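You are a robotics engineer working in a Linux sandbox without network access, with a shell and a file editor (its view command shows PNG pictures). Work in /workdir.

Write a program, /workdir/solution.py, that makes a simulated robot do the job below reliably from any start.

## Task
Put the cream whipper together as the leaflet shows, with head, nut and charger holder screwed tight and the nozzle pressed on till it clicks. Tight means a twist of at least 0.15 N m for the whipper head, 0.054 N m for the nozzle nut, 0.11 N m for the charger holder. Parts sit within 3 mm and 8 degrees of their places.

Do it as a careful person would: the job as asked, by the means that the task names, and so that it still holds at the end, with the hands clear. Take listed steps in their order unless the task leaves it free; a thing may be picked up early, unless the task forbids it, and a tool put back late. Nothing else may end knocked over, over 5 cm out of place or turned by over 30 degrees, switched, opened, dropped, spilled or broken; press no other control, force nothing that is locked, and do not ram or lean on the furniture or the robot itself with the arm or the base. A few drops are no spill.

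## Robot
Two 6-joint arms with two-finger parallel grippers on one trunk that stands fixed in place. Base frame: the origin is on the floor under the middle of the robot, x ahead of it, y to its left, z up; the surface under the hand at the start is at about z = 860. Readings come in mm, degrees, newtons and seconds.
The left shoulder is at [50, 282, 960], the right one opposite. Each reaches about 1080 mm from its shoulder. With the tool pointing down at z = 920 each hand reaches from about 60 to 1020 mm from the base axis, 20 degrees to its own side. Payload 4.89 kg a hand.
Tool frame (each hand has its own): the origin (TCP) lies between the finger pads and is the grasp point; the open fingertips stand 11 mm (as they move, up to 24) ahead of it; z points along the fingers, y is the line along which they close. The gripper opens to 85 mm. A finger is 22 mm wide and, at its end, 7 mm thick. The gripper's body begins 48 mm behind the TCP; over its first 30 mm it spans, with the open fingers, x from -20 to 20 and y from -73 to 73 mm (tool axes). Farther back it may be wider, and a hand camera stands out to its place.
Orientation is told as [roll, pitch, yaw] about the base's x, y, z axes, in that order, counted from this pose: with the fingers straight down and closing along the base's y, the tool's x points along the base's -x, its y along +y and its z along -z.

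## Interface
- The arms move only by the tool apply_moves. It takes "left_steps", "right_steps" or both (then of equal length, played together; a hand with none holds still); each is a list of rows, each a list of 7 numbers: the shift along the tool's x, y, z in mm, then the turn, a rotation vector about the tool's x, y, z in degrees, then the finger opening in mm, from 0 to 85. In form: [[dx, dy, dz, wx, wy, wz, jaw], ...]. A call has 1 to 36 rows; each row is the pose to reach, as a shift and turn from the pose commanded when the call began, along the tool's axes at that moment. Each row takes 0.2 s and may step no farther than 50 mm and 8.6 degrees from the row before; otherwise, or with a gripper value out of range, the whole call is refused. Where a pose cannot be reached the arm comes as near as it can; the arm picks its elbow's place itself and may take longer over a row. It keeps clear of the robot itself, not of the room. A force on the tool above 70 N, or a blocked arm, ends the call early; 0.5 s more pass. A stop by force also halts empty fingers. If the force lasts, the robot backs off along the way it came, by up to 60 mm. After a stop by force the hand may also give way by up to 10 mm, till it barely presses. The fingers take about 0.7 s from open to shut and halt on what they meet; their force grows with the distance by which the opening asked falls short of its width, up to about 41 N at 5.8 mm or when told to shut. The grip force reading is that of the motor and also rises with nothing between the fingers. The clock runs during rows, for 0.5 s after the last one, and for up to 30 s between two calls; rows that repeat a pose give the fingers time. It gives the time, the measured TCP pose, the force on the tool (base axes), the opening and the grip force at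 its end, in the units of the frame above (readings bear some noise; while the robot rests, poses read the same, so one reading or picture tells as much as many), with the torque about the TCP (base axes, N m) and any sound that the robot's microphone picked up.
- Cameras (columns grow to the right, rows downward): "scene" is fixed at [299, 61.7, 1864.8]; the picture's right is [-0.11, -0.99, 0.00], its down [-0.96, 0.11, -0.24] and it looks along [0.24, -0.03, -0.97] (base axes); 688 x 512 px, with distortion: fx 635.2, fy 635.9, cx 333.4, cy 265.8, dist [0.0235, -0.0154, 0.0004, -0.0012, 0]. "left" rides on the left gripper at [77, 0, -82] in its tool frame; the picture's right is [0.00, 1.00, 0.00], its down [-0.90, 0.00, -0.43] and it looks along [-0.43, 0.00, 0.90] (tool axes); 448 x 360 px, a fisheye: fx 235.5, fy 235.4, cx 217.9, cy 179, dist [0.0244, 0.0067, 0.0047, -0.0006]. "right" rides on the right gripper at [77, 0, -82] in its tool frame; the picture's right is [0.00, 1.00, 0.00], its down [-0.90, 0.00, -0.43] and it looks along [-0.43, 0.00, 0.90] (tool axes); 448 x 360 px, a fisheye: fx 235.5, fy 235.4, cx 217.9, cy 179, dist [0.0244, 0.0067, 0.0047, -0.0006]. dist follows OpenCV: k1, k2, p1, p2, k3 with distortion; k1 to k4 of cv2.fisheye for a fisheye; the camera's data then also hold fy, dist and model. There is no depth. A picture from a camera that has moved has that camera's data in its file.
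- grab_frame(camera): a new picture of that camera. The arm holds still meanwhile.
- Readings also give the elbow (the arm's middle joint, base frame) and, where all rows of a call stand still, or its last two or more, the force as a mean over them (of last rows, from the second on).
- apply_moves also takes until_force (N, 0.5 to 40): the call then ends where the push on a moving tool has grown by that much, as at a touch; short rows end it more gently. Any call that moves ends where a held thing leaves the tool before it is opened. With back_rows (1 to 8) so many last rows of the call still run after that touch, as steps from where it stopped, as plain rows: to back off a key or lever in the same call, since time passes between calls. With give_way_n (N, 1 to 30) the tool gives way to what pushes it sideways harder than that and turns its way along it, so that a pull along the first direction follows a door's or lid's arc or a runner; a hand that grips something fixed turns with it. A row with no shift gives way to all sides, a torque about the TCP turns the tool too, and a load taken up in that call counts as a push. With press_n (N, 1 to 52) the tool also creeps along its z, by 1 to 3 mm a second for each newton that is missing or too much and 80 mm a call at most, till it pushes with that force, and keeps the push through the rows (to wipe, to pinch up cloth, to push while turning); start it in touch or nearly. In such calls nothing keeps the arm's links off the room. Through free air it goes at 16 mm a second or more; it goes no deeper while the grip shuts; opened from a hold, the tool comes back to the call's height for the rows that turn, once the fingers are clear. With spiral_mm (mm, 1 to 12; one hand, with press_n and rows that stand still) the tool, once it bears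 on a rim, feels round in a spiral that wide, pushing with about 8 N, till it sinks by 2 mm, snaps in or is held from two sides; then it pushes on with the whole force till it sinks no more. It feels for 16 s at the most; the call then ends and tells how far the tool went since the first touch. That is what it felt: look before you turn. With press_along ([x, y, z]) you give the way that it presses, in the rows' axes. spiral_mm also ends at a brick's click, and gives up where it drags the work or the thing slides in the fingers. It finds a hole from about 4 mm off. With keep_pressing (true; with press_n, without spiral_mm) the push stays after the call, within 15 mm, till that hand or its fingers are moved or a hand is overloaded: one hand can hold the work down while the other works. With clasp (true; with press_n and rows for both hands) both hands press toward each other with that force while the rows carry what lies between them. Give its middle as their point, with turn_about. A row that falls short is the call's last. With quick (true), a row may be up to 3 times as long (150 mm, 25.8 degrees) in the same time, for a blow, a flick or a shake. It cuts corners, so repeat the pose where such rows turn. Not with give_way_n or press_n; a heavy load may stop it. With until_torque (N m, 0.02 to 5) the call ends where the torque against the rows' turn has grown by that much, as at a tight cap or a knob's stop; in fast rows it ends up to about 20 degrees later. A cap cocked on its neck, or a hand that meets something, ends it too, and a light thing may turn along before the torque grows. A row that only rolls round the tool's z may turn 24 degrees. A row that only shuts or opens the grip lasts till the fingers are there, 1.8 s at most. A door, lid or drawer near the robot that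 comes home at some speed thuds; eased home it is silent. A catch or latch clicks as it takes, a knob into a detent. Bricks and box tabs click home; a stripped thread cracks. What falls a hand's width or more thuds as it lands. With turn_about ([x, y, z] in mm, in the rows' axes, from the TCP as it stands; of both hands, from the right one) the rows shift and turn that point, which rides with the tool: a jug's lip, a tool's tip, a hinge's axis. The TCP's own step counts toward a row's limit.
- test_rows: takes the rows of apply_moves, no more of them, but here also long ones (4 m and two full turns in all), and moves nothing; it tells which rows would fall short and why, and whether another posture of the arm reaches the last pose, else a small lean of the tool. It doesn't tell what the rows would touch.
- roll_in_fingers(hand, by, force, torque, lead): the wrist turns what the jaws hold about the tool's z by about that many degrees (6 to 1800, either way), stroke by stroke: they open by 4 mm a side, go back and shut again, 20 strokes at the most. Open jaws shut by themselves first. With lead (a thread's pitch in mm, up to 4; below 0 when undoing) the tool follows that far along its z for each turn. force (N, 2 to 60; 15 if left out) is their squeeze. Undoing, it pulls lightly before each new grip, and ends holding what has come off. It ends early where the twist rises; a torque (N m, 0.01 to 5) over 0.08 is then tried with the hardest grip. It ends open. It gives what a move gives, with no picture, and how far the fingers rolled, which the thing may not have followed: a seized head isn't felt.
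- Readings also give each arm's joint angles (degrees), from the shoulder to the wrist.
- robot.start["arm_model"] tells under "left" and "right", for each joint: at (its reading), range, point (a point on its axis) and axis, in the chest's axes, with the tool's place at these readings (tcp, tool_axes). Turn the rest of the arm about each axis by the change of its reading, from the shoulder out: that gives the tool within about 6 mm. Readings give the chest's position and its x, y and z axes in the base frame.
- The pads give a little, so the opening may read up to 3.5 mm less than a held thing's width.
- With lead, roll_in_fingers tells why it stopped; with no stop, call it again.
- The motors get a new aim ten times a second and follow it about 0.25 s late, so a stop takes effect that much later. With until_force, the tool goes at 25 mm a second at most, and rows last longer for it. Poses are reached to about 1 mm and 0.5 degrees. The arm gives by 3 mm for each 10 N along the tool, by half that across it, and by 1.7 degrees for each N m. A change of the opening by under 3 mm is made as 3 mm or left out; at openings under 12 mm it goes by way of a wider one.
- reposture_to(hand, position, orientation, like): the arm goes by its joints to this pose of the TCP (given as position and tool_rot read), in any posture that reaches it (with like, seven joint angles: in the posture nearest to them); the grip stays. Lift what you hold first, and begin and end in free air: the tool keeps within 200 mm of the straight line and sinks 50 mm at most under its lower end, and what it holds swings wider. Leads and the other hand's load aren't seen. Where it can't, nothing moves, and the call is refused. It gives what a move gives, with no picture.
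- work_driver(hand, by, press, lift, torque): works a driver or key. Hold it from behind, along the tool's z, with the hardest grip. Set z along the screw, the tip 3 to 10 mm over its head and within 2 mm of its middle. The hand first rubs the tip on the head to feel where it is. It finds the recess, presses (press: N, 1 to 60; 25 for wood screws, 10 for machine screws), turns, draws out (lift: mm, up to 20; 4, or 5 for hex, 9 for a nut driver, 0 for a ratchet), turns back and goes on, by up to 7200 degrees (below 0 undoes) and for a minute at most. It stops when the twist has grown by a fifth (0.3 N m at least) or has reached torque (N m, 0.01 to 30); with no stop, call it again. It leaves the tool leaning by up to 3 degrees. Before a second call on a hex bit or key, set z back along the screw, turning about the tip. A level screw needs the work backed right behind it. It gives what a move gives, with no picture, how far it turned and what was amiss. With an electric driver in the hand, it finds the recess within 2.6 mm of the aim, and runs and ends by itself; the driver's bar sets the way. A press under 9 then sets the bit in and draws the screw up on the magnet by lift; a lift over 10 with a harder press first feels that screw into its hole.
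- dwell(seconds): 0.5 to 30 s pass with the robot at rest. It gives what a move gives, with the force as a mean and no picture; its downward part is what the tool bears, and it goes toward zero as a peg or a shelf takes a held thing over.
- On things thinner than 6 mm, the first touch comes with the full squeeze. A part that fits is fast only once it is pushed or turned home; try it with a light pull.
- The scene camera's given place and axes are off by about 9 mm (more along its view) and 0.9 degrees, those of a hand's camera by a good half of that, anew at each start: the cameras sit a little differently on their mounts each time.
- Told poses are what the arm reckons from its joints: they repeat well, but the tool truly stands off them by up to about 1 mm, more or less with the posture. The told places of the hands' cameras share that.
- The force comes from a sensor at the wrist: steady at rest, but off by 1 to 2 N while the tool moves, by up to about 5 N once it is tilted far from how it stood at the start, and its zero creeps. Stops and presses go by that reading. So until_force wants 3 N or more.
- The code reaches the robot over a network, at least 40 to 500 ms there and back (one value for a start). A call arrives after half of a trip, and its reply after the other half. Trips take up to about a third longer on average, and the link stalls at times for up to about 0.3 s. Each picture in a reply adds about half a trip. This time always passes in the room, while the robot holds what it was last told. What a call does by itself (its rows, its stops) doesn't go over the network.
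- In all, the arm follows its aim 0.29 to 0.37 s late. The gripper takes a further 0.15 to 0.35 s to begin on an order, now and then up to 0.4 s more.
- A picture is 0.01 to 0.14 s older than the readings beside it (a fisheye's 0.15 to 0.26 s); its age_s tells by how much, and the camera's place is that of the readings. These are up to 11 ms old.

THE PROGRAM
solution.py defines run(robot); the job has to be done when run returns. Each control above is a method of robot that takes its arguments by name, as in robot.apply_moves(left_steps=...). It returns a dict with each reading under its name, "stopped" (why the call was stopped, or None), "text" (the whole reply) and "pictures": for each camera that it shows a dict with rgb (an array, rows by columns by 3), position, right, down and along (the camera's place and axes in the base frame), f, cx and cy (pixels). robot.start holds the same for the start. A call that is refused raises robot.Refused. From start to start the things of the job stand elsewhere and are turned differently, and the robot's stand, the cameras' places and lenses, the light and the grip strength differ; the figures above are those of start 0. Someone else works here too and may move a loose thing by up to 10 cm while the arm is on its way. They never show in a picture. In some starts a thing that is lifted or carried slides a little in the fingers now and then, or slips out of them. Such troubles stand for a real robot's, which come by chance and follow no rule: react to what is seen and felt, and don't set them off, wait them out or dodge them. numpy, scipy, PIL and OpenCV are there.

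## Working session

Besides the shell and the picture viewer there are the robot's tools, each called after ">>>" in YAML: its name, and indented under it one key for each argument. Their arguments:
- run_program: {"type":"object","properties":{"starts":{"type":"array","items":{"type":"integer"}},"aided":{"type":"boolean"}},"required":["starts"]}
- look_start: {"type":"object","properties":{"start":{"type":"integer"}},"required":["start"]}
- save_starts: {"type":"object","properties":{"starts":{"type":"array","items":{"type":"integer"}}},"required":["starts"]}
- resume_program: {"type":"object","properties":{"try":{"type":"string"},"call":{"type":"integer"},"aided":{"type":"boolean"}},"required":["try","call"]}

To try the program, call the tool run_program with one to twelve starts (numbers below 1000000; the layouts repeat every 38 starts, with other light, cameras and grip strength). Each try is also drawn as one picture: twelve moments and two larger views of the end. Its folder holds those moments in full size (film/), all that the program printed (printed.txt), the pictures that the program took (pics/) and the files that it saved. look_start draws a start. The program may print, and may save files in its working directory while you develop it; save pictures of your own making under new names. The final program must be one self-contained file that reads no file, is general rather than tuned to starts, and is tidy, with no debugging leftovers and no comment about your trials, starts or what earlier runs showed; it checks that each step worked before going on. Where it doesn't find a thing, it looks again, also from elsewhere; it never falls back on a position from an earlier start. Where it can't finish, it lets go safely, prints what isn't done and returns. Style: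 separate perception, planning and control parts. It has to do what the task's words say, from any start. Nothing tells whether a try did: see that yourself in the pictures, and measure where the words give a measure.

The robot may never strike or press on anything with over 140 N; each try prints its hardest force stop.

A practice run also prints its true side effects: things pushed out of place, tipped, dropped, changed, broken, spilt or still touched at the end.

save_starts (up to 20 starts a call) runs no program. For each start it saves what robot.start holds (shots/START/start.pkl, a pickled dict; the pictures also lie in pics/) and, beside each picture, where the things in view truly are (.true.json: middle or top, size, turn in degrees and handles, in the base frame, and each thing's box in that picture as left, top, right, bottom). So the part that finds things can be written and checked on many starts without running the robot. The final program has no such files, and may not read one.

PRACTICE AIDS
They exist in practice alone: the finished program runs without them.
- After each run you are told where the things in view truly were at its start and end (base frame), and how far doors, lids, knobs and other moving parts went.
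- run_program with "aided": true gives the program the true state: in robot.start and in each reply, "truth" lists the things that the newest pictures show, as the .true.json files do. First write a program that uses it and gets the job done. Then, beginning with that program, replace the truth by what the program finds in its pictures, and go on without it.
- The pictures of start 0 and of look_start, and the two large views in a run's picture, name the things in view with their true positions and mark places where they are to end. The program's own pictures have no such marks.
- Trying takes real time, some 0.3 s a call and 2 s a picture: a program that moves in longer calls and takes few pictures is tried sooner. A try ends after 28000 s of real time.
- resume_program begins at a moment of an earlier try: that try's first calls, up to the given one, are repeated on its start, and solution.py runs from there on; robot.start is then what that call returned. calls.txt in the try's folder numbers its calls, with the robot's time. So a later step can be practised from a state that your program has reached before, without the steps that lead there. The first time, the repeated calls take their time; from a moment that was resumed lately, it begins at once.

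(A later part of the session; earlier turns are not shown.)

```bash
cd /workdir && cat src/b_view.py src/c_find.py
```

```text
# ======================================================================================
# Perception
# ======================================================================================

def fingertip(opening):
    """How far the fingertips stand ahead of the TCP at this opening."""
    return 24.0 - 57.15 + np.sqrt(57.15 ** 2 - (opening / 2 - 6.0) ** 2)


def finger_boxes(opening):
    """Lowest and highest corners, in the tool's frame, of boxes round the pads and their links."""
    half, tip = opening / 2, fingertip(opening)
    pad = [(-11.5, half - 0.5, tip - 42), (11.5, half + 8, tip + 0.5)]
    link = [(-20, min(half, 12), -60), (20, half + 30, tip - 37)]
    return np.sort(np.array([pad, link, np.multiply(pad, [1, -1, 1]), np.multiply(link, [1, -1, 1])]), axis=1)


class View:
    """One picture with its camera model; mount corrects the told place of the camera."""

    def __init__(self, picture, mount, tool, opening):
        self.rgb, self.tool, self.fingers = picture["rgb"], tool, finger_boxes(opening)
        u, _, v = np.linalg.svd(np.column_stack([picture["right"], picture["down"], picture["along"]]))
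        self.told = Pose(picture["position"], u @ v)
        self.focal = np.array([picture["f"], picture["fy"]])
        self.centre = np.array([picture["cx"], picture["cy"]])
        self.dist = np.array(picture["dist"], float)
        self.size = np.array(self.rgb.shape[1::-1])
        self.set_mount(mount)
        red, green, blue = cv2.split(cv2.GaussianBlur(self.rgb.astype(np.float32), (0, 0), 0.6))
        self.tones = cv2.merge([(red + green + blue) / 3, 1.3 * (red - blue), 1.3 * (red - 2 * green + blue) / 2])
        self.edge_field, self.colours = edge_field(self.tones), colour_maps(self.rgb)

    def set_mount(self, mount):
        self.camera = self.told @ Pose(mount[:3], turn(mount[3:]))

    def project(self, points):
        q, k = self.camera.to_local(points), self.dist
        off = np.hypot(q[..., 0], q[..., 1]) + 1e-9
        angle = np.arctan2(off, q[..., 2])
        bent = angle * np.polyval([k[3], k[2], k[1], k[0], 1], np.minimum(angle, 1.4) ** 2)
        return q[..., :2] * (bent / off)[..., None] * self.focal + self.centre

    def pixel_size(self, point):
        return float(np.linalg.norm(point - self.camera.p) / self.focal[0])

    def in_picture(self, pixels):
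        return np.all((pixels > 4) & (pixels < self.size - 5), axis=-1)

    def behind_hand(self, points):
        """Which points the camera's own gripper hides."""
        eye = self.tool.to_local(self.camera.p)
        way = self.tool.to_local(points) - eye + 1e-9
        ends = (self.fingers - eye)[:, :, None] / way
        enter, leave = ends.min(axis=1).max(axis=2), ends.max(axis=1).min(axis=2)
        return ((enter < leave) & (enter < 1) & (leave > 0)).any(axis=0)

    def sees(self, points, others=()):
        seen = self.in_picture(self.project(points)) & ~self.behind_hand(points)
        for other in others:
            seen &= ~other.hides(points, self.camera.p)
        return seen

    def free_pixels(self, others):
        """1 where neither the gripper nor one of the other things covers the picture."""
        free = np.ones(self.rgb.shape[:2], np.float32)
        corners = [self.tool.to_world(np.stack(np.meshgrid(*box.T), axis=-1).reshape(-1, 3)) for box in self.fingers]
        for points in corners + [other.skin for other in others]:
            cv2.fillConvexPoly(free, cv2.convexHull(np.round(self.project(points)).astype(np.int32)), 0)
        return cv2.erode(free, np.ones((5, 5), np.uint8))

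    def outline(self, thing, others=(), gap=2.5):
        """Visible edge points of a thing: base frame, pixels, and normals in the picture."""
        pose = thing.pose
        points, tangents = thing.shape.edges(pose.to_local(self.camera.p), gap * self.pixel_size(thing.middle))
        points, tangents = pose.to_world(points), tangents @ pose.R.T
        seen = self.sees(points, others)
        points, pixels = points[seen], self.project(points[seen])
        way = unit(self.project(points + 0.1 * tangents[seen]) - pixels)
        return points, pixels, way[:, ::-1] * [-1, 1]

    def nearest_edges(self, pixels, normals, span):
        """Distance along each normal to the best edge within the span, and its strength (0 to 1)."""
        offsets = np.arange(-span - 0.75, span + 0.76, 0.25)
        line = pixels[:, None] + normals[:, None] * offsets[None, :, None]
        sideways = (normals[:, ::-1] * [-1, 1])[:, None]
        tones = sum(cv2.remap(self.tones, (line + k * sideways).astype(np.float32), None, cv2.INTER_CUBIC,
                              borderMode=cv2.BORDER_REPLICATE) for k in (-1, 0, 1)) / 3
        slope = np.linalg.norm(tones[:, 4:] - tones[:, :-4], axis=2)
        left, middle, right, offsets = slope[:, :-2], slope[:, 1:-1], slope[:, 2:], offsets[3:-3]
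        merit = np.minimum(middle, 25) * np.exp(-0.7 * (offsets / span) ** 2) * (middle >= left) * (middle > right)
        best = np.arange(len(pixels)), merit.argmax(axis=1)
        fine = (left[best] - right[best]) / np.minimum(left[best] - 2 * middle[best] + right[best], -1e-6) / 8
        strength = np.clip((middle[best] - 2.5) / 12, 0, 1) * (merit[best] > 0)
        return (offsets[best[1]] + np.clip(fine, -0.2, 0.2)), strength


def slide(direction, doubt):
    """A freedom of a fit: a shift along a direction, with the doubt about its first guess."""
    return np.concatenate([direction, np.zeros(3)]), doubt


def swing(axis, doubt):
    return np.concatenate([np.zeros(3), axis]), doubt


MOUNT_DOUBT = np.array([5.0, 5.0, 7.0, 0.5, 0.5, 0.5])


def refine(views, things, freedoms, others=(), spans=(4, 3, 2, 1.5, 1.5), mount=None):
    """Draws the things' outlines onto the edges in the views; given a mount, fits that as well.

    Returns the things, the share of each outline that lies on edges, and the mount.
    """
    twists = np.array([twist for twist, _ in freedoms])
    count, doubts = len(twists), np.tile([doubt for _, doubt in freedoms], len(things)).astype(float)
    values, shared = np.zeros(len(doubts)), []
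    if mount is not None:
        shared = list(len(values) + np.arange(6))
        doubts, values = np.concatenate([doubts, MOUNT_DOUBT]), np.concatenate([values, mount])
    stiffness = np.diag(1.0 / doubts ** 2)

    def placed(i, x):
        move = x[i * count:(i + 1) * count] @ twists
        return Thing(things[i].shape, things[i].pose.turned(move[3:], things[i].middle).shifted(move[:3]))

    def aim(view, x):
        if shared:
            view.set_mount(x[shared])

    for span in spans:
        normal_matrix, gradient, tally = stiffness.copy(), -stiffness @ values, np.zeros((2, len(things)))
        for i, view in itertools.product(range(len(things)), views):
            aim(view, values)
            thing, free = placed(i, values), list(range(i * count, (i + 1) * count)) + shared
            points, pixels, normals = view.outline(thing, [o for o in others if o.shape is not thing.shape])
            if len(points) < 6:
                continue
            offsets, strength = view.nearest_edges(pixels, normals, span)
            tally[:, i] += np.sum(strength * np.exp(-0.5 * (offsets / 0.7) ** 2)), len(points)
            weights, local, columns = strength / (1 + (offsets / (0.3 * span)) ** 2), thing.pose.to_local(points), []
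            for nudge in 0.01 * np.eye(len(values))[free]:
                aim(view, values + nudge)
                moved = view.project(placed(i, values + nudge).pose.to_world(local))
                columns.append(((moved - pixels) * normals).sum(axis=1) / 0.01)
            jacobian = np.column_stack(columns)
            normal_matrix[np.ix_(free, free)] += jacobian.T @ (jacobian * weights[:, None])
            gradient[free] += jacobian.T @ (weights * offsets)
        values = values + np.linalg.solve(normal_matrix, gradient)
    for view in views:
        aim(view, values)
    return [placed(i, values) for i in range(len(things))], tally[0] / (tally[1] + 1), values[shared]



FAINTLY_SEEN, SEEN, CLEARLY_SEEN = 0.2, 0.3, 0.45


def ramp(values, low, high):
    return np.clip((values - low) / (high - low), 0, 1)


def tints(rgb):
    """How warm, how lime and how light each pixel is, on a log scale."""
    red, green, blue = cv2.split(np.log(cv2.GaussianBlur(rgb.astype(np.float32), (0, 0), 0.8) + 12))
    return cv2.merge([red - blue, 2 * green - red - blue, (red + green + blue) / 3])


def contrasts(rgb, size=61):
    """By how much the tints of small patches exceed those of their surroundings."""
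    own, bars = tints(rgb), [np.ones(shape, np.uint8) for shape in ((size, 1), (1, size))]
    above, below = (np.minimum(*(cv2.morphologyEx(own, kind, bar) for bar in bars))
                    for kind in (cv2.MORPH_TOPHAT, cv2.MORPH_BLACKHAT))
    return np.clip(own - tints(cv2.medianBlur(np.ascontiguousarray(rgb, np.uint8), size)), -below, above)


def colour_maps(rgb):
    """For each colour, how much each pixel looks like it and unlike the wood, from 0 to 1.

    Small parts take on the tint of the light and of the wood, so any contrast with their surroundings counts too.
    """
    (warm, lime, light), (warmer, _, lighter) = cv2.split(tints(rgb)), cv2.split(contrasts(rgb))
    wood = (warm > 0.12) & (lime > 0) & (light > np.median(light)) | (light == light.max())
    pale = 1 - warm / max(np.median(warm[wood]), 0.12)
    lime, light = lime - np.median(lime[wood]), light - np.median(light[wood])
    white = ramp(pale, 0.1, 0.85) * ramp(light, -0.5, 0.0) * ramp(-lime, -0.02, 0.07)
    steel = ramp(pale, 0.0, 0.7) * ramp(light, -1.2, -0.6) * ramp(-lime, -0.02, 0.07)
    whiter = ramp(-warmer, 0.02, 0.14) * ramp(lighter, -0.5, -0.1)
    unlike = ramp(np.hypot(1.5 * warmer, lighter), 0.08, 0.3)
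    return {"red": ramp(-lime, 0.15, 0.45), "gold": ramp(lime, 0.06, 0.22),
            "black": ramp(pale, -0.3, 0.3) * ramp(-light, 0.4, 0.9),
            "white": white, "small white": np.max([white, 0.6 * whiter, 0.25 * unlike], axis=0),
            "steel": steel, "small steel": unlike * (1 + steel) / 2}


def edge_field(tones):
    """Each pixel's edge direction as a doubled angle, about 1 long where the edge is clear."""
    dx, dy = (cv2.Sobel(tones, cv2.CV_32F, *order, scale=1 / 8) for order in ((1, 0), (0, 1)))
    xx, yy, xy = (dx * dx).sum(axis=2), (dy * dy).sum(axis=2), (dx * dy).sum(axis=2)
    return cv2.merge([xx - yy, 2 * xy]) / (xx + yy + 36)[..., None]


def sample(image, pixels):
    return cv2.remap(image, pixels.astype(np.float32), None, cv2.INTER_LINEAR, borderMode=cv2.BORDER_REPLICATE)


def halo(pixels, width=3.0, count=32):
    """Pixels round the hull of the given ones, and for each the nearest given one."""
    hull = cv2.convexHull(pixels.astype(np.float32))[:, 0]
    hull = np.vstack([hull, hull[:1]])
    way = np.concatenate([[0], np.cumsum(np.linalg.norm(np.diff(hull, axis=0), axis=1))])
    ring = np.column_stack([np.interp(np.linspace(0, way[-1], count, endpoint=False), way, c) for c in hull.T])
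    out = unit(np.roll(ring, -1, axis=0) - np.roll(ring, 1, axis=0))[:, ::-1] * [1, -1]
    return ring + width * out, np.linalg.norm(ring[:, None] - pixels, axis=2).argmin(axis=1)


def evidence(view, thing, shifts, others):
    """How well the thing, moved by each shift, agrees with the view, and how much the view counts."""
    points, pixels, normals = view.outline(thing, others)
    face = thing.face[view.sees(thing.face, others)]
    if len(points) < 10 or len(face) < 12:
        return 0.0, 0.0

    def moved(points, pixels):
        rates = np.stack([view.project(points + axis) - view.project(points) for axis in (X, Y, Z)])
        return pixels + np.tensordot(shifts, rates, 1)

    doubled = np.column_stack([normals[:, 0] ** 2 - normals[:, 1] ** 2, 2 * normals[:, 0] * normals[:, 1]])
    lines = (sample(view.edge_field, moved(points, pixels)) * doubled).sum(axis=2).mean(axis=1)
    weight = (len(face) / len(thing.shape.face)) ** 2 / view.pixel_size(thing.middle) ** 2
    if thing.shape.colour == "wood":
        return lines, weight
    colour, (around, nearest) = view.colours[thing.shape.colour], halo(pixels)
    inside = sample(colour, moved(face, view.project(face))).mean(axis=1)
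    outside = sample(colour, moved(points[nearest], around)).mean(axis=1)
    return 0.65 * lines + 0.35 * (inside - outside) / (1.2 - outside), weight


def match(views, things, reach, others=(), plane=(X, Y)):
    """Slides each guess over a plane; returns (score, thing) for each, the best first."""
    step = max(0.7, 1.4 * min(view.pixel_size(things[0].middle) for view in views))
    ticks = step * np.arange(-np.ceil(reach / step), np.ceil(reach / step) + 1)
    shifts = np.array(list(itertools.product(ticks, repeat=len(plane)))) @ np.array(plane)
    results = []
    for thing in things:
        found = [evidence(view, thing, shifts, others) for view in views]
        scores = sum(score * weight for score, weight in found) / (sum(weight for _, weight in found) + 0.1)
        results.append((float(np.max(scores)), thing.shifted(shifts[np.argmax(scores)])))
    return sorted(results, key=lambda result: -result[0])


def colour_spots(views, guesses, grid, others, count):
    """(score, place) where on a level grid the colour of a part, guessed at the origin, shows best."""
    cell = np.linalg.norm(grid[0, 1] - grid[0, 0])
    face = np.vstack([guess.face for guess in guesses])
    points, total, weights = grid + Z * face[:, 2].mean(), 0.0, 0.0
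    for view in views:
        pixels = view.project(points)
        weight = sample(view.free_pixels(others), pixels) * view.in_picture(pixels)
        weight *= (view.focal[0] / np.linalg.norm(points - view.camera.p, axis=2)) ** 2
        total += weight * np.log(sample(view.colours[guesses[0].shape.colour], pixels) + 0.1)
        weights += weight
    shown = np.exp((total + 0.05 * np.log(0.1)) / (weights + 0.05)).astype(np.float32) - 0.1
    radii = np.hypot(face[:, 0], face[:, 1]) / cell
    size = 2 * int(max(radii.max(), guesses[0].shape.radius / cell)) + 5
    offsets = np.mgrid[-size:size + 1, -size:size + 1]
    rings = np.hypot(*offsets)
    kernel = (np.exp(-(rings[..., None] - radii) ** 2) / (radii + 1)).sum(axis=2)
    strokes = [(np.abs(np.tensordot(heading(angle)[:2], offsets, 1)) < 0.6) & (rings < 0.7 * size)
               for angle in range(0, 180, 15)]
    ground = np.max([cv2.morphologyEx(shown, cv2.MORPH_OPEN, stroke.astype(np.uint8)) for stroke in strokes], axis=0)
    score = cv2.filter2D((shown - ground) / (1.2 - ground), -1, kernel / kernel.sum())
    peaks = (score == cv2.dilate(score, np.ones((size // 2,) * 2, np.uint8))) & (score > 0.02)
    return sorted(zip(score[peaks], grid[peaks]), key=lambda spot: -spot[0])[:count]


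def level_grid(frame, half, step=2.5):
    a, b = (np.arange(-h, h + 1, step) for h in half)
    return frame.to_world(np.stack(np.meshgrid(a, b, [0.0]), axis=-1)[:, :, 0])


def find_board(views):
    """The board's pose, told by the gasket on its post and by the board's edges, or None."""
    grid = level_grid(Pose([520, 0, BOARD_TOP + POST.height]), (320, 560))
    results = [(0.9, None)]
    for view in views:
        for _, spot in colour_spots([view], [Thing(GASKET, Pose())], grid, (), 3):
            score, gasket = match([view], [Thing(GASKET, Pose(spot))], 8)[0]
            if score > SEEN:
                boards = [Thing(BOARD, upright(gasket.pose.at_height(BOARD_TOP).p, yaw) @ Pose(-POST_AT))
                          for yaw in np.arange(-30, 30.1, 0.75)]
                lines, board = match(views, boards, 8)[0]
                results.append((score + 2 * lines, board.pose))
    return best_of(results)[1]


def attitudes(shape):
    """Lists of guesses at the origin, one list for each way in which the part can rest, the likeliest first."""
    standing = [Thing(shape, upright([0, 0, 0], yaw)) for yaw in range(0, 360, 15 if shape.name == "head" else 360)]
    yield standing
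    if shape is GASKET:
        yield [standing[0].shifted(Z * POST.height)]
    if shape.name in ROLLING:
        yield [lying(shape, np.zeros(3), azimuth) for azimuth in range(0, 360, 12)]
    if shape.name in FLAT_TOPPED:
        yield [Thing(shape, along(Z * shape.skin[:, 2].max(), -Z))]


def polish(views, thing, others):
    """(score, thing) of the best fit of a thing that is known to within about 2 mm."""
    if thing.shape is HEAD and not thing.standing:
        thing = match(views, [thing.spun(angle) for angle in range(0, 360, 10)], 0, others)[0][1]
    freedoms = [slide(X, 4), slide(Y, 4), slide(Z, 0.3)] + [swing(Z, 8)] * thing.has_heading
    (fit,), _, _ = refine(views, [thing], freedoms, others, spans=(3, 2, 1.5, 1.5))
    return match(views, [fit], 0, others)[0][0], Thing(thing.shape, fit.pose.at_height(thing.pose.p[2]))


def best_of(results):
    return max(results, key=lambda result: result[0], default=(0.0, None))


def track(views, thing, others, reach):
    """(score, thing) for a thing that may have shifted a little since it was last seen."""
    angles = (-16, -8, -4, 0, 4, 8, 16) if thing.has_heading else (0,)
    guesses = [Thing(thing.shape, thing.pose.turned(Z * angle, thing.middle)) for angle in angles]
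    return polish(views, match(views, guesses, reach, others)[0][1], others)


def recognise(views, guesses, spot, floors, others):
    """(score, thing) for the best of the guesses, set down near a spot on one of the floors."""
    placed = [guess.shifted([*spot[:2], floor]) for guess in guesses for floor in floors]
    ranked = match(views, placed, max(9, 0.3 * guesses[0].shape.height * (not guesses[0].standing)), others)
    turned_round = [result for result in ranked if result[1].pose.axis @ ranked[0][1].pose.axis < -0.9]
    return best_of(track(views, thing, others, 3) for _, thing in ranked[:2] + turned_round[:1])


def identify(views, thing, scene):
    """(score, thing) for a loose part near where it was, however it rests now.

    A lying nut's body can pass for a standing nut, so that has to show a little better.
    """
    floors, others = scene.floors(thing.middle), scene.others(thing.shape.name)
    results = [recognise(views, guesses, thing.middle, floors, others) for guesses in attitudes(thing.shape)]
    return max(results, key=lambda result: result[0] - 0.05 * (thing.shape is NUT and result[1].standing))


def search(views, ways, scene, others, height=None):
    """(score, thing) for a part resting in one of these ways anywhere on and round the board, or at that height.

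    The leaflet's drawings are left out, and places where a close look has found nothing rank lower.
    """
    grid = level_grid((scene.board @ Pose([-20, 0, 0])).at_height(height or BOARD_TOP), (175, 450))
    results = []
    for guesses in ways:
        found = [(shown, spot) for shown, spot in colour_spots(views, guesses, grid, others, 12)
                 if scene.board.to_local(spot)[0] < BOARD_HALF[0] + 12][:4]
        for shown, spot in found:
            if shown > 0.3 * found[0][0]:
                score, thing = recognise(views, guesses, spot, [height] if height else scene.floors(spot), others)
                results.append((score + 0.3 * shown, thing))

    def rank(result):
        score, thing = result
        return score - 0.1 * sum(lead.shape is thing.shape and flat_distance(lead.middle, thing.middle) < 20
                                 for lead in scene.false_leads)

    return max(results, key=rank, default=(0.0, None))


def find_fixtures(views, scene):
    """The post, told by the gasket while that lies on it, and the wooden ring."""
    post, ring = scene.fixtures
    gasket = scene.parts.get("gasket", post)
    if flat_distance(gasket.pose.p, post.pose.p) < 25:
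        post = Thing(POST, gasket.pose.at_height(BOARD_TOP))
    score, seen = track(views, ring, scene.others("ring"), 18)
    return [post, seen if score > SEEN else ring]


def find_bottle(views, scene):
    """(score, thing) for the bare bottle anywhere on the board; it has no colour of its own, only its outline."""
    guesses = [Thing(BOTTLE, upright(spot)) for spot in level_grid(scene.board, (100, 380), 40).reshape(-1, 3)]
    return best_of(track(views, guess, [], 6) for _, guess in match(views, guesses, 20)[:3])


def find_whipper(views, scene):
    """(score, thing) for the part that marks the whipper, wherever that now stands.

    Where that part shows poorly, it counts in its favour if the parts on it show where they belong.
    """
    landmark, covers = scene.landmark, scene.on_landmark

    def covers_at(pose):
        return [cover.seen_from(landmark.pose).carried_by(pose) for cover in covers]

    def look_near(pose, reach):
        score, seen = track(views, Thing(landmark.shape, pose), covers_at(pose), reach)
        support = match(views, covers_at(seen.pose), 1.5)[0][0] if covers and score < CLEARLY_SEEN else 0
        return score + 0.3 * support, seen

    near = look_near(landmark.pose, 6)
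    if near[0] >= CLEARLY_SEEN:
        return near
    if landmark.shape is BOTTLE:
        _, lead = find_bottle(views, scene)
    else:
        _, lead = search(views, [next(attitudes(joined(landmark, covers)))], scene, [], landmark.pose.p[2])
    far = best_of(look_near(thing.pose, 6) for thing in (lead, look_near(landmark.pose, 30)[1]) if thing is not None)
    return far if far[0] > max(near[0], SEEN) + 0.05 else near


def gauge(views, thing, others, rise):
    """(score, thing) for a part near its seat that may sit too high, off centre or askew."""
    guesses = [thing.shifted(Z * height) for height in np.arange(0, rise, 1.5)]
    freedoms = [slide(X, 3), slide(Y, 3), slide(Z, 3), swing(X, 2), swing(Y, 2)]
    fits = [refine(views, [guess], freedoms + [swing(Z, 8)] * (thing.shape is HEAD), others)[0][0]
            for _, guess in match(views, guesses, 3, others)[:2]]
    return match(views, fits, 0, others)[0]


def find_held_ring(view, load):
    """The gasket in the tool's frame: as it was taken, unless the view shows that it has slid or drooped."""
    ring, (sideways, closing, _) = load.carried_by(view.tool), view.tool.R.T
    pinch = ring.middle + closing * GRIPS["gasket"].off_centre
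    guesses = [Thing(GASKET, ring.pose.turned(sideways * droop, pinch).turned(closing * twist, pinch))
               for droop in range(-80, 1, 8) for twist in range(-32, 33, 8)]
    freedoms = [slide(X, 3), slide(Y, 3), swing(X, 3), swing(Y, 3)]
    fits = [refine([view], [guess], freedoms)[0][0] for _, guess in match([view], guesses, 12)[:3]]
    score, seen = match([view], fits, 0)[0]
    slid = np.linalg.norm(seen.middle - ring.middle) > 1.5 or seen.pose.axis @ ring.pose.axis < np.cos(np.radians(6))
    return seen.seen_from(view.tool) if slid and score > SEEN else load


def find_newest(views, scene):
    """The part fitted last as the views show it, or None if they rather show the whipper without it."""
    *earlier, previous, newest = (scene.parts[name] for name in scene.fitted)
    name = newest.shape.name
    around = [thing for thing in earlier + [previous] if thing.shape.name not in COVERED_BY.get(name, ())]
    score, seen = gauge(views, newest, around, min(SEATS[name].entry, 14))
    stacked = flat_distance(newest.pose.p, previous.pose.p) < 10
    return seen if score > max(SEEN, track(views, previous, earlier, 3)[0] - 0.08 if stacked else 0) else None


def round_marks(scene):
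    """Rings at known heights on which a camera can be calibrated, the best first."""
    post, ring = scene.fixtures
    return [Thing(MOUTH, scene.parts["bottle"].pose.shifted(Z * BOTTLE.height)),
            Thing(GASKET, post.pose.shifted(Z * POST.height)), ring]


def calibrate(views, mark):
    """Finds how a hand's camera truly sits from views of a round mark from all sides.

    Returns that mount, the mark, and the share of its outline that lies on edges.
    """
    fits = [[match([view], [mark.shifted(unit(view.camera.p - mark.middle) * nearer)], 26)[0] for view in views]
            for nearer in range(-24, 25, 4)]
    best = max(fits, key=lambda fit: sum(score for score, _ in fit))
    seen = [view.camera.to_local(thing.pose.p) for view, (_, thing) in zip(views, best)]

    def misses(values):
        for view in views:
            view.set_mount(values[:6])
        true = mark.pose.p + [*values[6:], 0]
        return np.concatenate([view.camera.to_local(true) - point for view, point in zip(views, seen)]
                              + [values[:6] / MOUNT_DOUBT / 2])

    values = least_squares(misses, np.zeros(8), loss="soft_l1").x
    (mark,), (share,), mount = refine(views, [mark.shifted([*values[6:], 0])], [slide(X, 5), slide(Y, 5)],
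                                      spans=(3, 2, 2, 1.5, 1.5), mount=values[:6])
    return mount, mark, share


def adjust_mount(views, mount, scene):
    """Refines a mount, its lean above all, on the round parts that show sharp edges."""
    things = round_marks(scene)[:1] + [scene.parts[name] for name in ("gasket", "tube") if name in scene.parts]
    others = [scene.parts[name] for name in ("head", "holder", "charger") if name in scene.parts]
    return refine(views, things, [slide(X, 5), slide(Y, 5)], others, mount=mount)[2]
```

```bash
cd /workdir && cat src/e_plan.py
```

```text
CAMERA_AT = np.array([77.0, 0.0, -82.0])
LINK_RADIUS, CEILING, CARRY_GAP = 62.0, 1270.0, 30.0
PICK_LEAN, LEANS = 30.0, (0, 20, -20, -35, -50)
LAST_STROKE, FULL_STROKE = 50.0, 360.0
LYING_STATIONS = {"tube": (3, 12), "head": (3,), "nut": (1.5, -2), "nozzle": (1.5, 5, -4, 14),
                  "charger": (24, 32, 40), "holder": (20, 32, 42, 4)}


class Plan(namedtuple("Plan", "merit arm grasp release", defaults=[None])):
    """A way to take a part; a transfer also has the tool pose in which the part is set down again."""

    def shifted(self, step):
        return self._replace(grasp=self.grasp.shifted(step), release=self.release.shifted(step))


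def hand_boxes(opening):
    """Lowest and highest corners, in the tool's frame, of boxes round the gripper and its camera."""
    half, tip, wide = opening / 2, fingertip(opening), 63 + 0.14 * opening
    finger = [[(-11, half, tip - 38), (11, half + 7.5, tip)], [(-14, half, tip - 45), (14, half + 19, tip - 28)]]
    knuckle = [[(-21, half / 2, -50), (21, min(73, half + 42), tip - 45)]]
    body = [[(-22, -wide, -95), (22, wide, -49)], [(-40, -22, -160), (40, 22, -76)],
            [(-31, -35, -160), (31, 35, -76)], [CAMERA_AT - (55, 24, 45), CAMERA_AT + (25, 24, 22)]]
    boxes = [np.multiply(pair, [1, side, 1]) for pair in (finger, knuckle) for side in (1, -1)] + [body]
    return np.sort(np.concatenate(boxes), axis=1)


def corners_of(boxes):
    return np.array([corner for box in boxes for corner in itertools.product(*box.T)])


def spine(arm, angles):
    """Points along the middle of the arm, from the elbow to the gripper."""
    tool, joints, _ = arm.kinematics.forward(angles)
    chain = [joints[2], joints[3], joints[4], joints[5] - tool.axis * 100, joints[5] - tool.axis * 30]
    return np.vstack([np.linspace(a, b, int(np.linalg.norm(b - a) / 50) + 2) for a, b in zip(chain, chain[1:])])


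def parking(arm):
    return tool_pose([330, arm.side * 450, 1200])


def parked_twin(arm):
    """Points along the other arm, which is this one's mirror image, as it stands parked."""
    angles = arm.kinematics.solve(parking(arm))
    tool, joints, _ = arm.kinematics.forward(angles)
    ends = [np.linspace(joints[1], joints[2], 9), np.linspace(joints[5], tool.p, 4)]
    return np.vstack([spine(arm, angles), *ends]) * [1, -1, 1]


def arm_skin(arm, tool, opening):
    """Points on the arm and its hand in a tool pose."""
    hand = [list(itertools.product(*(np.linspace(low, high, int((high - low) / 10) + 2) for low, high in box.T)))
            for box in hand_boxes(opening)]
    ball = LINK_RADIUS * unit(list(itertools.product((-1, -0.3, 0.3, 1), repeat=3)))
    return np.vstack([tool.to_world(np.vstack(hand)), *(spine(arm, arm.kinematics.solve(tool))[:, None] + ball)])


def clearance(arm, tool, opening, obstacles, load=None):
    """The least gap between the arm, with what it holds, and the obstacles; very low if out of reach."""
    angles = arm.kinematics.solve(tool)
    if angles is None:
        return -1000.0
    boxes = hand_boxes(opening)
    gaps = [tool.to_world(corners_of(boxes[4:]))[:, 2].min() - BOARD_TOP]
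    if load is not None:
        boxes = np.concatenate([boxes, [[load.skin.min(axis=0), load.skin.max(axis=0)]]])
    near = tool.to_local(obstacles)
    near = near[(np.abs(near - [0, 0, -40]) < 170).all(axis=1)]
    if len(near):
        gaps.append(np.maximum(boxes[:, None, 0] - near, near - boxes[:, None, 1]).max(axis=2).min())
    links = spine(arm, angles)
    gaps += [cdist(links, obstacles[::3]).min() - LINK_RADIUS, links[:, 2].min() - LINK_RADIUS - BOARD_TOP,
             cdist(links, arm.twin).min() - 3.1 * LINK_RADIUS]
    return float(min(gaps))


def way_up(tool):
    """The steepest direction in which the open fingers slide off a part."""
    closing = tool.R[:, 1]
    return unit(Z - closing * closing[2])


def access(arm, tool, opening, obstacles, enough=12.0):
    """The least gap in a tool pose and on the way up from it, as far as it matters."""
    room = enough
    for rise in (0, 25, 55, 90):
        room = min(room, clearance(arm, tool.shifted(way_up(tool) * rise), opening, obstacles))
        if room < -8:
            break
    return room


def ease_of(arm, tool, wound=False):
    """A small bonus for poses on the arm's own side, with the wrist mid-range or wound back for screwing."""
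    angles = arm.kinematics.solve(tool)
    if angles is None:
        return 0.0
    return arm.side * tool.p[1] / 150 - ((arm.stroke(angles) - (320 if wound else 169)) / 150) ** 2


def headroom(arm, scene, opening):
    """The nearest tool pose straight above in which the jaws can go to an opening without meeting anything."""
    obstacles, widths = scene.obstacles(), np.linspace(arm.opening, opening, 5)
    poses = (arm.aim.shifted(way_up(arm.aim) * rise) for rise in range(0, 121, 12))
    return next((pose for pose in poses if all(clearance(arm, pose, w, obstacles) > 5 for w in widths)), arm.aim)


def find_way(arm, scene, start, goal, opening, load, ceiling=CEILING):
    """Waypoints to a goal: up, across over or round everything in the way, and down; None if there are none.

    A held part is rather taken round a thing than high over it.
    """
    obstacles, far = scene.obstacles(load and load.shape.name), flat_distance(start.p, goal.p) > 110
    above, room = (17, 3) if not far else (85, 20) if load is None else (17, 10)
    hanging = np.vstack([corners_of(hand_boxes(opening))] + ([] if load is None else [load.skin]))
    sideways = heading(bearing(goal.p - start.p) + 90)

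    def raised(pose, z):
        heights = np.arange(max(z, pose.p[2]), pose.p[2] - 1e-6, -10)
        return next((pose.at_height(h) for h in heights if arm.reaches(pose.at_height(h))), pose)

    def clear(pose):
        return (pose.to_world(hanging)[:, 2].min() > BOARD_TOP + above
                and clearance(arm, pose, opening, obstacles, load) > room)

    def leg(first, last):
        angles = arm.kinematics.solve(first)
        return arm.kinematics.path(first, arm.angles if angles is None else angles, last, 25, 15)

    heights = np.arange((min if far else max)(start.p[2], goal.p[2]), ceiling, 12)
    ways = [(z, z, 0, 0) for z in heights]
    ways += [(z + abs(aside) / 5 + (400 if load is None else 40), z, aside, share)
             for z in heights[1::3] for aside in (60, -60, 120, -120) for share in (0.5, 0.2, 0.8)]
    for _, z, aside, share in sorted(ways):
        up, over = raised(start, z), raised(goal, z)
        path, detour = leg(up, over), []
        if path and aside:
            detour = [path[int(share * len(path))].at_height(z).shifted(sideways * aside)]
            if not arm.reaches(detour[0]) or load and scene.leeway(load.carried_by(detour[0]).middle) < 35:
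                continue
            path = leg(up, detour[0]) + leg(detour[0], over)
        if path and all(clear(pose) for pose in path[:-1]):
            return [up] * int(up.p[2] > start.p[2] + 0.5) + detour + [over] * int(over.p[2] > goal.p[2] + 0.5) + [goal]
    return None


def route(arm, scene, goal):
    way = find_way(arm, scene, arm.aim, goal, arm.opening, arm.load)
    if way is None:
        raise Blocked(f"the {arm.name} arm finds no free way")
    return way


def best_transfer(plans, scene, thing):
    """The first of some transfers in which the part can be carried low, else high; or None."""
    def can_carry(plan, ceiling):
        load, (start, goal) = thing.seen_from(plan.grasp), (pose.shifted(Z * 20) for pose in plan[2:])
        return find_way(plan.arm, scene, start, goal, grip_on(load).width, load, ceiling)

    rounds = zip(itertools.tee(itertools.islice(plans, 8)), (BOARD_TOP + 140, CEILING))
    return next((plan for some, ceiling in rounds for plan in some if can_carry(plan, ceiling)), None)


def plan_ascent(arm, scene, goal):
    """A low tool pose beside the whipper from which the held part is raised to the goal, or None.

    It lies well inside the board, so that a part that slips out has a short fall and stays in reach.
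    """
    obstacles, bottle = scene.obstacles(), scene.parts["bottle"].pose.p
    held, there = arm.load.carried_by(arm.aim).middle, arm.load.carried_by(goal)
    spots = [bottle + radius * heading(angle) for radius in (70, 90, 108, 135) for angle in range(0, 360, 20)]
    spots.sort(key=lambda p: flat_distance(p, bottle) + flat_distance(p, held) / 2 + 2 * max(0, 95 - scene.leeway(p)))
    poses = (goal.shifted(spot + Z * height - [*there.middle[:2], there.bottom])
             for spot in spots[:40] for height in (25, 55))
    free = (pose for pose in poses if all(clearance(arm, pose.at_height(z), arm.opening, obstacles, arm.load) > 12
                                          for z in np.linspace(pose.p[2], goal.p[2], 7)))
    return next((pose for pose in itertools.islice(free, 5) if arm.aim.p[2] < pose.p[2] + 70
                 and find_way(arm, scene, arm.aim, pose, arm.opening, arm.load, pose.p[2] + 70)), None)


def plan_calibration(arm, marks):
    """The best mark that the arm reaches, else the one most to its own side, and three tool poses over it."""
    for mark in (marks[0], max(marks, key=lambda mark: arm.side * mark.pose.p[1])):
        above = [*mark.pose.p[:2], max(mark.pose.p[2] + 40, BOARD_TOP + 105)]
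        angles = arm.kinematics.solve(tool_pose(above))
        if angles is not None:
            return mark, [tool_pose(above, yaw - arm.side * angles[5]) for yaw in (-120, 0, 120)]
    raise Impasse(f"the {arm.name} arm does not reach the board")


def viewpoints(arm, scene, thing, count):
    """Tool poses that show a thing close up from different sides, past whatever the hand holds."""
    obstacles = scene.obstacles()
    if thing.shape.name in scene.fitted:
        others, top = [], max(thing.top, scene.top - 25)
    else:
        others, top = scene.others(thing.shape.name), thing.top
    hang, back = (0, 0) if arm.load is None else (arm.load.top - 12, 45)
    best = (0, [])
    for rise in (35, 55, 80, 110, 145, 185):
        good = []
        for yaw in range(0, 360, 30):
            tool = tool_pose([*thing.middle[:2], top + hang + rise], yaw).shifted(heading(yaw) * back)
            hidden = np.any([other.hides(thing.face, tool.to_world(CAMERA_AT)) for other in others], axis=0)
            if hidden.mean() < 0.2 and clearance(arm, tool, arm.opening, obstacles, arm.load) > 10:
                good.append((arm.kinematics.solve(tool)[5], tool))
        for choice in itertools.combinations(sorted(good, key=lambda entry: entry[0]), count):
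            rolls = np.array([roll for roll, _ in choice])
            spread = min(np.diff(rolls).min(), 360 - np.ptp(rolls), 118) - np.abs(rolls).max() / 30
            best = max(best, (spread, choice), key=lambda entry: entry[0])
        if best[0] > 80:
            break
    if not best[1]:
        raise Setback(f"the {arm.name} camera gets no view of the {thing.shape.name}")
    choice = sorted(best[1], key=lambda entry: entry[0], reverse=bool(arm.angles[5] > 0))
    return [tool for _, tool in choice]


def standing_grasp(thing, yaw, lean=0.0, height=None):
    """Jaws on a standing part; leaning ones take a low rim by their lower corners."""
    grip, tool = GRIPS[thing.shape.name], tool_pose([0, 0, 0], yaw, lean)
    corner = 9 * np.sign(lean) if thing.shape in (TUBE, GASKET) else 0
    height = max(grip.height if height is None else height, 0 if corner else 1 + 11 * abs(tool.R[2, 0]))
    return tool.shifted(thing.pose.p + Z * height - tool.to_world([corner, -grip.off_centre, fingertip(grip.width)]))


def lying_grasp(thing, station, lean, roll, facing=-1):
    """Jaws across a lying part, their leading corner that far from its foot, rolled about its axis."""
    axis, grip = thing.pose.axis, GRIPS[thing.shape.name]
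    tool = tool_pose([0, 0, 0], bearing(facing * axis), lean + facing * thing.shape.recline)
    tool = tool.turned(axis * roll, np.zeros(3))
    tips = tool.to_world([(x, y * (grip.opening / 2 + 7), fingertip(grip.width)) for x in (-11, 11) for y in (-1, 1)])
    on_axis, up = thing.pose.p + axis * (station - (tips @ axis).min()), np.cross(facing * axis, tool.R[:, 1])
    lowest = max(thing.bottom + 1.3, thing.middle[2] - 9)
    return tool.shifted(on_axis + up * (lowest - on_axis[2] - tips[:, 2].min()) / up[2])


def end_grasp(thing, aside, lean, side):
    """Jaws on both ends of a lying part, that far beside its axis."""
    yaw, tip = bearing(thing.pose.axis) + 90 * side, fingertip(thing.shape.height)
    tool = tool_pose(thing.middle + heading(yaw) * aside, yaw, lean)
    return tool.at_height(max(thing.bottom + 1.3, thing.middle[2] - 9) + 11 * abs(tool.R[2, 0])) @ Pose(-Z * tip)


def with_lever(thing, obstacles):
    """The obstacles, and what stands out from the part itself."""
    outside = np.hypot(*thing.shape.skin[:, :2].T) > thing.shape.radius + 1
    return np.vstack([obstacles, thing.skin[outside]])


def room_to_grip(arm, grasp, thing, obstacles, enough=12.0):
    """The least gap while the open jaws come down round a part and shut on it; none if they just failed to."""
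    if any(np.linalg.norm(missed.p - grasp.p) < 10 and np.linalg.norm(turn_vector(missed.R.T @ grasp.R)) < 18
           for missed in arm.missed_grasps):
        enough = 0.0
    grip = grip_on(thing.seen_from(grasp))
    room = access(arm, grasp, grip.opening, obstacles, enough)
    return room if room < -8 else min(room, clearance(arm, grasp, grip.width, obstacles) + 1)


def plan_pick(arms, scene, thing):
    """The best way to take a standing part such that the same arm can also fit it."""
    name, plans = thing.shape.name, []
    obstacles = with_lever(thing, scene.obstacles(name))
    above = scene.home(name).shifted(Z * (SEATS[name].entry + CARRY_GAP))
    for arm in arms:
        if not any(arm.reaches(standing_grasp(above, yaw)) for yaw in (0, 90)):
            continue
        for lean in (0, 15, -15, 28, -28) if name == "charger" else (0,):
            for yaw in range(0, 360, 10):
                grasp = standing_grasp(thing, yaw, lean)
                room = room_to_grip(arm, grasp, thing, obstacles)
                ease = ease_of(arm, grasp, name in THREADS) + arm.side * above.pose.p[1] / 150
                plans += [Plan(room + ease - abs(lean) / 5, arm, grasp)] * int(room > 0)
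            if any(plan.merit > 8 for plan in plans):
                break
    return max(plans, key=lambda plan: plan.merit, default=None)


def plan_shift(arms, scene, thing):
    """A transfer, with a leaning hand, of a standing part that an upright hand can't get at; or None."""
    obstacles = with_lever(thing, scene.obstacles(thing.shape.name))
    grasps = [(abs(lean) / 15, standing_grasp(thing, yaw, lean)) for lean in LEANS[1:] for yaw in range(0, 360, 12)]
    plan = best_plan(roomy_grasps(arms, thing, grasps, obstacles), thing.shape.name, -2)
    return best_transfer(set_downs(plan, scene, thing), scene, thing)


def roomy_grasps(arms, thing, grasps, obstacles):
    """Plans for (cost, grasp) pairs; the cheap ones are tried first, till dearer ones can't be better."""
    plans = []
    for cost, grasp in sorted(grasps, key=lambda pair: pair[0]):
        if any(plan.merit > 5.5 - cost / 2 for plan in plans):
            break
        plans += [Plan(room_to_grip(arm, grasp, thing, obstacles, 5) + ease_of(arm, grasp) / 4 - cost / 2, arm, grasp)
                  for arm in arms]
    return plans


def best_plan(plans, name, least=-8):
    plan = max(plans, key=lambda plan: plan.merit, default=None)
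    if plan is None or plan.merit < least:
        raise Cornered(f"no hand gets at the {name}")
    return plan


def free_spots(scene, name, near):
    """Places on the board with room all round, the handiest first."""
    grid = level_grid(scene.board, (90, 360), 30).reshape(-1, 3)
    room = cdist(grid[:, :2], np.vstack([thing.skin for thing in scene.others(name)])[::3, :2]).min(axis=1)
    from_whipper = np.linalg.norm(grid - scene.parts["bottle"].pose.p, axis=1)
    cost = (np.linalg.norm(grid - near, axis=1) / 2 + np.abs(from_whipper - 190) + 4 * np.maximum(0, 85 - room)
            + 2 * np.maximum(0, np.abs(scene.board.to_local(grid)[:, 0] + 15) - 45))
    spots = []
    for i in np.argsort(cost):
        if room[i] > max(45, PARTS[name].radius + 25) and all(flat_distance(grid[i], spot) > 50 for spot in spots):
            spots.append(grid[i])
    return spots[:20]


def set_downs(plan, scene, thing):
    """The transfers that stand a part, taken in this way, on a free spot; the handiest first."""
    arm, name, load = plan.arm, thing.shape.name, thing.seen_from(plan.grasp)
    obstacles = scene.obstacles(name)
    for spot in free_spots(scene, name, thing.middle):
        poses = [upright(spot, yaw) @ load.pose.inverse() for yaw in range(0, 360, 15)]
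        for pose in sorted(filter(arm.reaches, poses), key=arm.kinematics.slack, reverse=True):
            if (access(arm, pose, GRIPS[name].opening, obstacles) > 8 and arm.kinematics.slack(pose) > 15
                    and arm.reaches(pose.shifted(Z * 150))):
                yield plan._replace(release=pose)
                break


def leaning_grasps(arms, thing, obstacles):
    """The ways to take a lying part from which it can be stood up, the best first."""
    name, plans = thing.shape.name, []
    for arm, (rank, station), roll in itertools.product(arms, enumerate(LYING_STATIONS[name]), (0, 10, -10)):
        if 0 < station < 35 and not (roll and name == "nut"):
            grasp = lying_grasp(thing, station, PICK_LEAN, roll)
            room = room_to_grip(arm, grasp, thing, obstacles)
            if room > 3:
                plans.append(Plan(room + ease_of(arm, grasp) - rank - abs(roll) / 2, arm, grasp))
    return sorted(plans, key=lambda plan: -plan.merit)


def plan_erect(arms, scene, thing):
    """A way to take a lying part with a leaning hand and stand it up, or None.

    The charger hardly stands on its neck, so it goes straight to its seat instead.
    """
    plans = leaning_grasps(arms, thing, with_lever(thing, scene.obstacles(thing.shape.name)))[:4]
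    if thing.shape is CHARGER:
        return next((plan for plan in plans for way in insertions(plan.arm, scene, thing.seen_from(plan.grasp))
                     if way.merit > 4), None)
    transfers = (way for plan in plans for way in itertools.islice(set_downs(plan, scene, thing), 3))
    return best_transfer(transfers, scene, thing)


def relay_grasps(thing):
    """(cost, grasp, the part's pose with its x to what is to be up) for laying a part down elsewhere."""
    shape = thing.shape
    if thing.upside_down:
        laid = lying(shape, np.zeros(3), 0)
        hold = laid.pose.inverse() @ lying_grasp(laid, shape.height / 2 - 7, PICK_LEAN - shape.recline, 0, facing=1)
        frames = map(thing.pose.spun, range(0, 360, 10))
        return [(0, frame @ hold, frame) for frame in frames
                if frame.to_local(thing.skin)[:, 0].min() > -shape.radius - 0.5]
    across = itertools.product(enumerate(LYING_STATIONS[shape.name]), LEANS, (0, 12, -12), (1, -1))
    grasps = [(rank / 2 + abs(roll) / 2 + abs(lean) / 15, lying_grasp(thing, station, lean, roll, facing))
              for (rank, station), lean, roll, facing in across]
    grasps += [(3 + abs(aside) / 4 + abs(lean) / 15, end_grasp(thing, aside, lean, side))
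               for aside, lean, side in itertools.product((0, 4, -4), LEANS, (1, -1)) if shape is not HEAD]
    return [(cost, grasp, along(thing.pose.p, thing.pose.axis)) for cost, grasp in grasps]


def lay_downs(arms, scene, thing):
    """The transfers that lay a badly placed or overturned part down where it can be stood up."""
    name, obstacles, grasps = thing.shape.name, scene.obstacles(thing.shape.name), relay_grasps(thing)
    plan = best_plan(roomy_grasps(arms, thing, [way[:2] for way in grasps], with_lever(thing, obstacles)), name, -2)
    hold = next(frame.inverse() @ grasp for _, grasp, frame in grasps if grasp is plan.grasp)
    for spot in free_spots(scene, name, thing.middle):
        for azimuth in scene.board.yaw + np.array([0, 45, -45, 90, -90, 135, -135, 180]):
            laid = [lying(thing.shape, spot, azimuth + error) for error in (0, 12, -12)]
            if (room_to_grip(plan.arm, laid[0].pose @ hold, laid[0], obstacles) > 8
                    and all(leaning_grasps(arms, outcome, obstacles) for outcome in laid)):
                yield plan._replace(release=laid[0].pose @ hold)
                break


def at_the_edge(scene):
    """The parts that could roll off the board, the nearest to its edge first; small ones may only seem to stand."""
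    leeway = {name: scene.leeway(thing.middle) for name, thing in scene.parts.items()
              if not thing.standing or thing.shape in (NUT, NOZZLE)}
    return [name for name in sorted(leeway, key=leeway.get) if -3 < leeway[name] < 16]


def plan_handling(arms, scene, name):
    """The next thing to do with a loose part so that it ends standing in a hand."""
    thing = scene.parts[name]
    if thing.standing:
        plan = plan_pick(arms, scene, thing) or plan_shift(arms, scene, thing)
    else:
        plan = None if thing.upside_down else plan_erect(arms, scene, thing)
        plan = plan or best_transfer(lay_downs(arms, scene, thing), scene, thing)
    if plan is None:
        raise Setback(f"there is no room to set the {name} down")
    return plan


def insertions(arm, scene, load):
    """The ways to hold a part on its seat: best with the wrist wound back if it is to be screwed."""
    name = load.shape.name
    obstacles, home, plans = scene.obstacles(name), scene.home(name).pose, []
    for yaw in range(0, 360, 5 if name in THREADS else 15):
        tool = upright(home.p, yaw) @ load.pose.inverse()
        if arm.reaches(tool.shifted(Z * (SEATS[name].entry + CARRY_GAP))) and arm.reaches(tool):
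            angles = arm.kinematics.solve(tool)
            if name in THREADS:
                merit = arm.stroke(angles)
            else:
                merit = access(arm, tool, GRIPS[name].opening, obstacles) - abs(angles[5] - arm.angles[5]) / 150
            plans.append(Plan(merit, arm, tool))
    return plans


def plan_insertion(arm, scene):
    return best_plan(insertions(arm, scene, arm.load), arm.load.shape.name, least=-50).grasp


def plan_regrip(arm, scene, name, wanted=FULL_STROKE, extra=()):
    """A grasp on a part that sits on its seat, with as much of the wanted stroke left as can be."""
    thing, plans = scene.parts[name], []
    obstacles, height = np.vstack([with_lever(thing, scene.obstacles(name)), *extra]), GRIPS[name].height
    if name in THREADS:
        height = max(height, THREADS[name].lowest + scene.home(name).pose.p[2] - thing.pose.p[2])
    for yaw in range(0, 360, 6):
        grasp = standing_grasp(thing, yaw, height=height)
        angles = arm.kinematics.solve(grasp)
        if angles is not None and arm.stroke(angles) > min(wanted, 150):
            swept = [grasp] if wanted > 90 else [grasp.spun(wanted * k / 2) for k in range(3)]
            room = min(clearance(arm, pose.shifted(Z * 4), GRIPS[name].opening, obstacles) for pose in swept)
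            plans.append(Plan(min(room, 9) + min(arm.stroke(angles), wanted) / 60 - abs(angles[5]) / 500, arm, grasp))
    return best_plan(plans, name)


def room_at_bottle(plan, obstacles):
    """The least gap while the open jaws come down beside the bottle and go round it."""
    halfway = plan.grasp.shifted((plan.release.p - plan.grasp.p) / 2)
    return min(clearance(plan.arm, plan.grasp, 85, obstacles) + 4, clearance(plan.arm, halfway, 85, obstacles),
               access(plan.arm, plan.release, 85, obstacles))


def bottle_grasps(arms, scene, name):
    """The ways to grip the bottle from the side while a part is worked on, the best first."""
    bottle, plans = scene.parts["bottle"], []
    obstacles, loose = scene.obstacles("bottle"), scene.obstacles(*scene.fitted, name)
    for arm, (lean, height), yaw in itertools.product(arms, ((58, 88), (66, 92), (60, 70)), range(0, 360, 12)):
        grasp = tool_pose(bottle.pose.p + Z * height, yaw, lean) @ Pose(-Z * 7)
        plan = Plan(0, arm, grasp, grasp.shifted(-heading(yaw) * 62))
        room = room_at_bottle(plan, obstacles) if arm.reaches(grasp) else 0
        if room > 7:
            spare = min(25, *(clearance(arm, pose, 85, loose) for pose in (grasp, plan.release)))
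            slack = min(arm.kinematics.slack(grasp), 40)
            plans.append(plan._replace(merit=room + spare / 3 + slack / 8 - 3 * arm.side * heading(yaw)[1]))
    return sorted(plans, key=lambda plan: -plan.merit)


def whipper_steps(scene, thing, length):
    """Steps of a length by which the whipper can be moved freely, those that lead away from a thing first."""
    whipper = np.vstack([scene.parts[name].skin for name in scene.fitted])[::3]
    obstacles, bottle = KDTree(scene.obstacles(*scene.fitted)), scene.parts["bottle"].pose.p
    steps = [length * heading(bearing(bottle - thing.middle) + angle) for angle in (0, 25, -25, 50, -50, 75, -75)]
    return [step for step in steps if scene.leeway(bottle + step) > BOTTLE.radius + 8
            and all(obstacles.query(whipper + step * share)[0].min() > 2 + 6 * share for share in (0.25, 0.5, 0.75, 1))]


def plan_clearing(arms, scene, name):
    """A grasp on the bottle, and a short step by which to move the whipper so that a hand gets at a part."""
    grasps = bottle_grasps(arms, scene, name)
    for step in (step for length in (40, 75, 110) for step in whipper_steps(scene, scene.parts[name], length)):
        after = scene.with_whipper_shifted(step)
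        obstacles = after.obstacles("bottle")
        plan = next((plan for plan in grasps if room_at_bottle(plan.shifted(step), obstacles) > 7), None)
        with contextlib.suppress(Setback):
            if plan is not None and plan_handling(arms, after, name).merit > 1:
                return plan, step
    raise Setback(f"no hand gets at the {name}, wherever the whipper is set")


def plan_steadying(arms, scene, name):
    """A grasp on the bottle that leaves the other hand room to screw a part, or None."""
    for plan in bottle_grasps(arms, scene, name)[:30]:
        other, skin = next(arm for arm in arms if arm is not plan.arm), arm_skin(plan.arm, plan.grasp, 62)
        with contextlib.suppress(Setback):
            regrip = plan_regrip(other, scene, name, extra=[skin])
            angles = np.arange(0, other.stroke(other.kinematics.solve(regrip.grasp)), 30)
            swept = map(regrip.grasp.spun, angles)
            if regrip.merit > 1 and all(access(other, pose, GRIPS[name].opening, skin) > 6 for pose in swept):
                return plan
    return None


def plan_fingering(arm, scene, name, tips, opening, turns=(0,)):
    """Upright tool poses with the fingertips at a point, turned against each other by the given angles."""
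    obstacles, plans = scene.obstacles(name, "bottle", "tube"), []
    for yaw in range(0, 360, 15):
        poses = [tool_pose(tips + Z * fingertip(opening), yaw + angle) for angle in turns]
        merit = min(access(arm, pose, opening, obstacles) + ease_of(arm, pose) for pose in poses)
        plans.append(Plan(merit, arm, poses))
    return best_plan(plans, name).grasp
```

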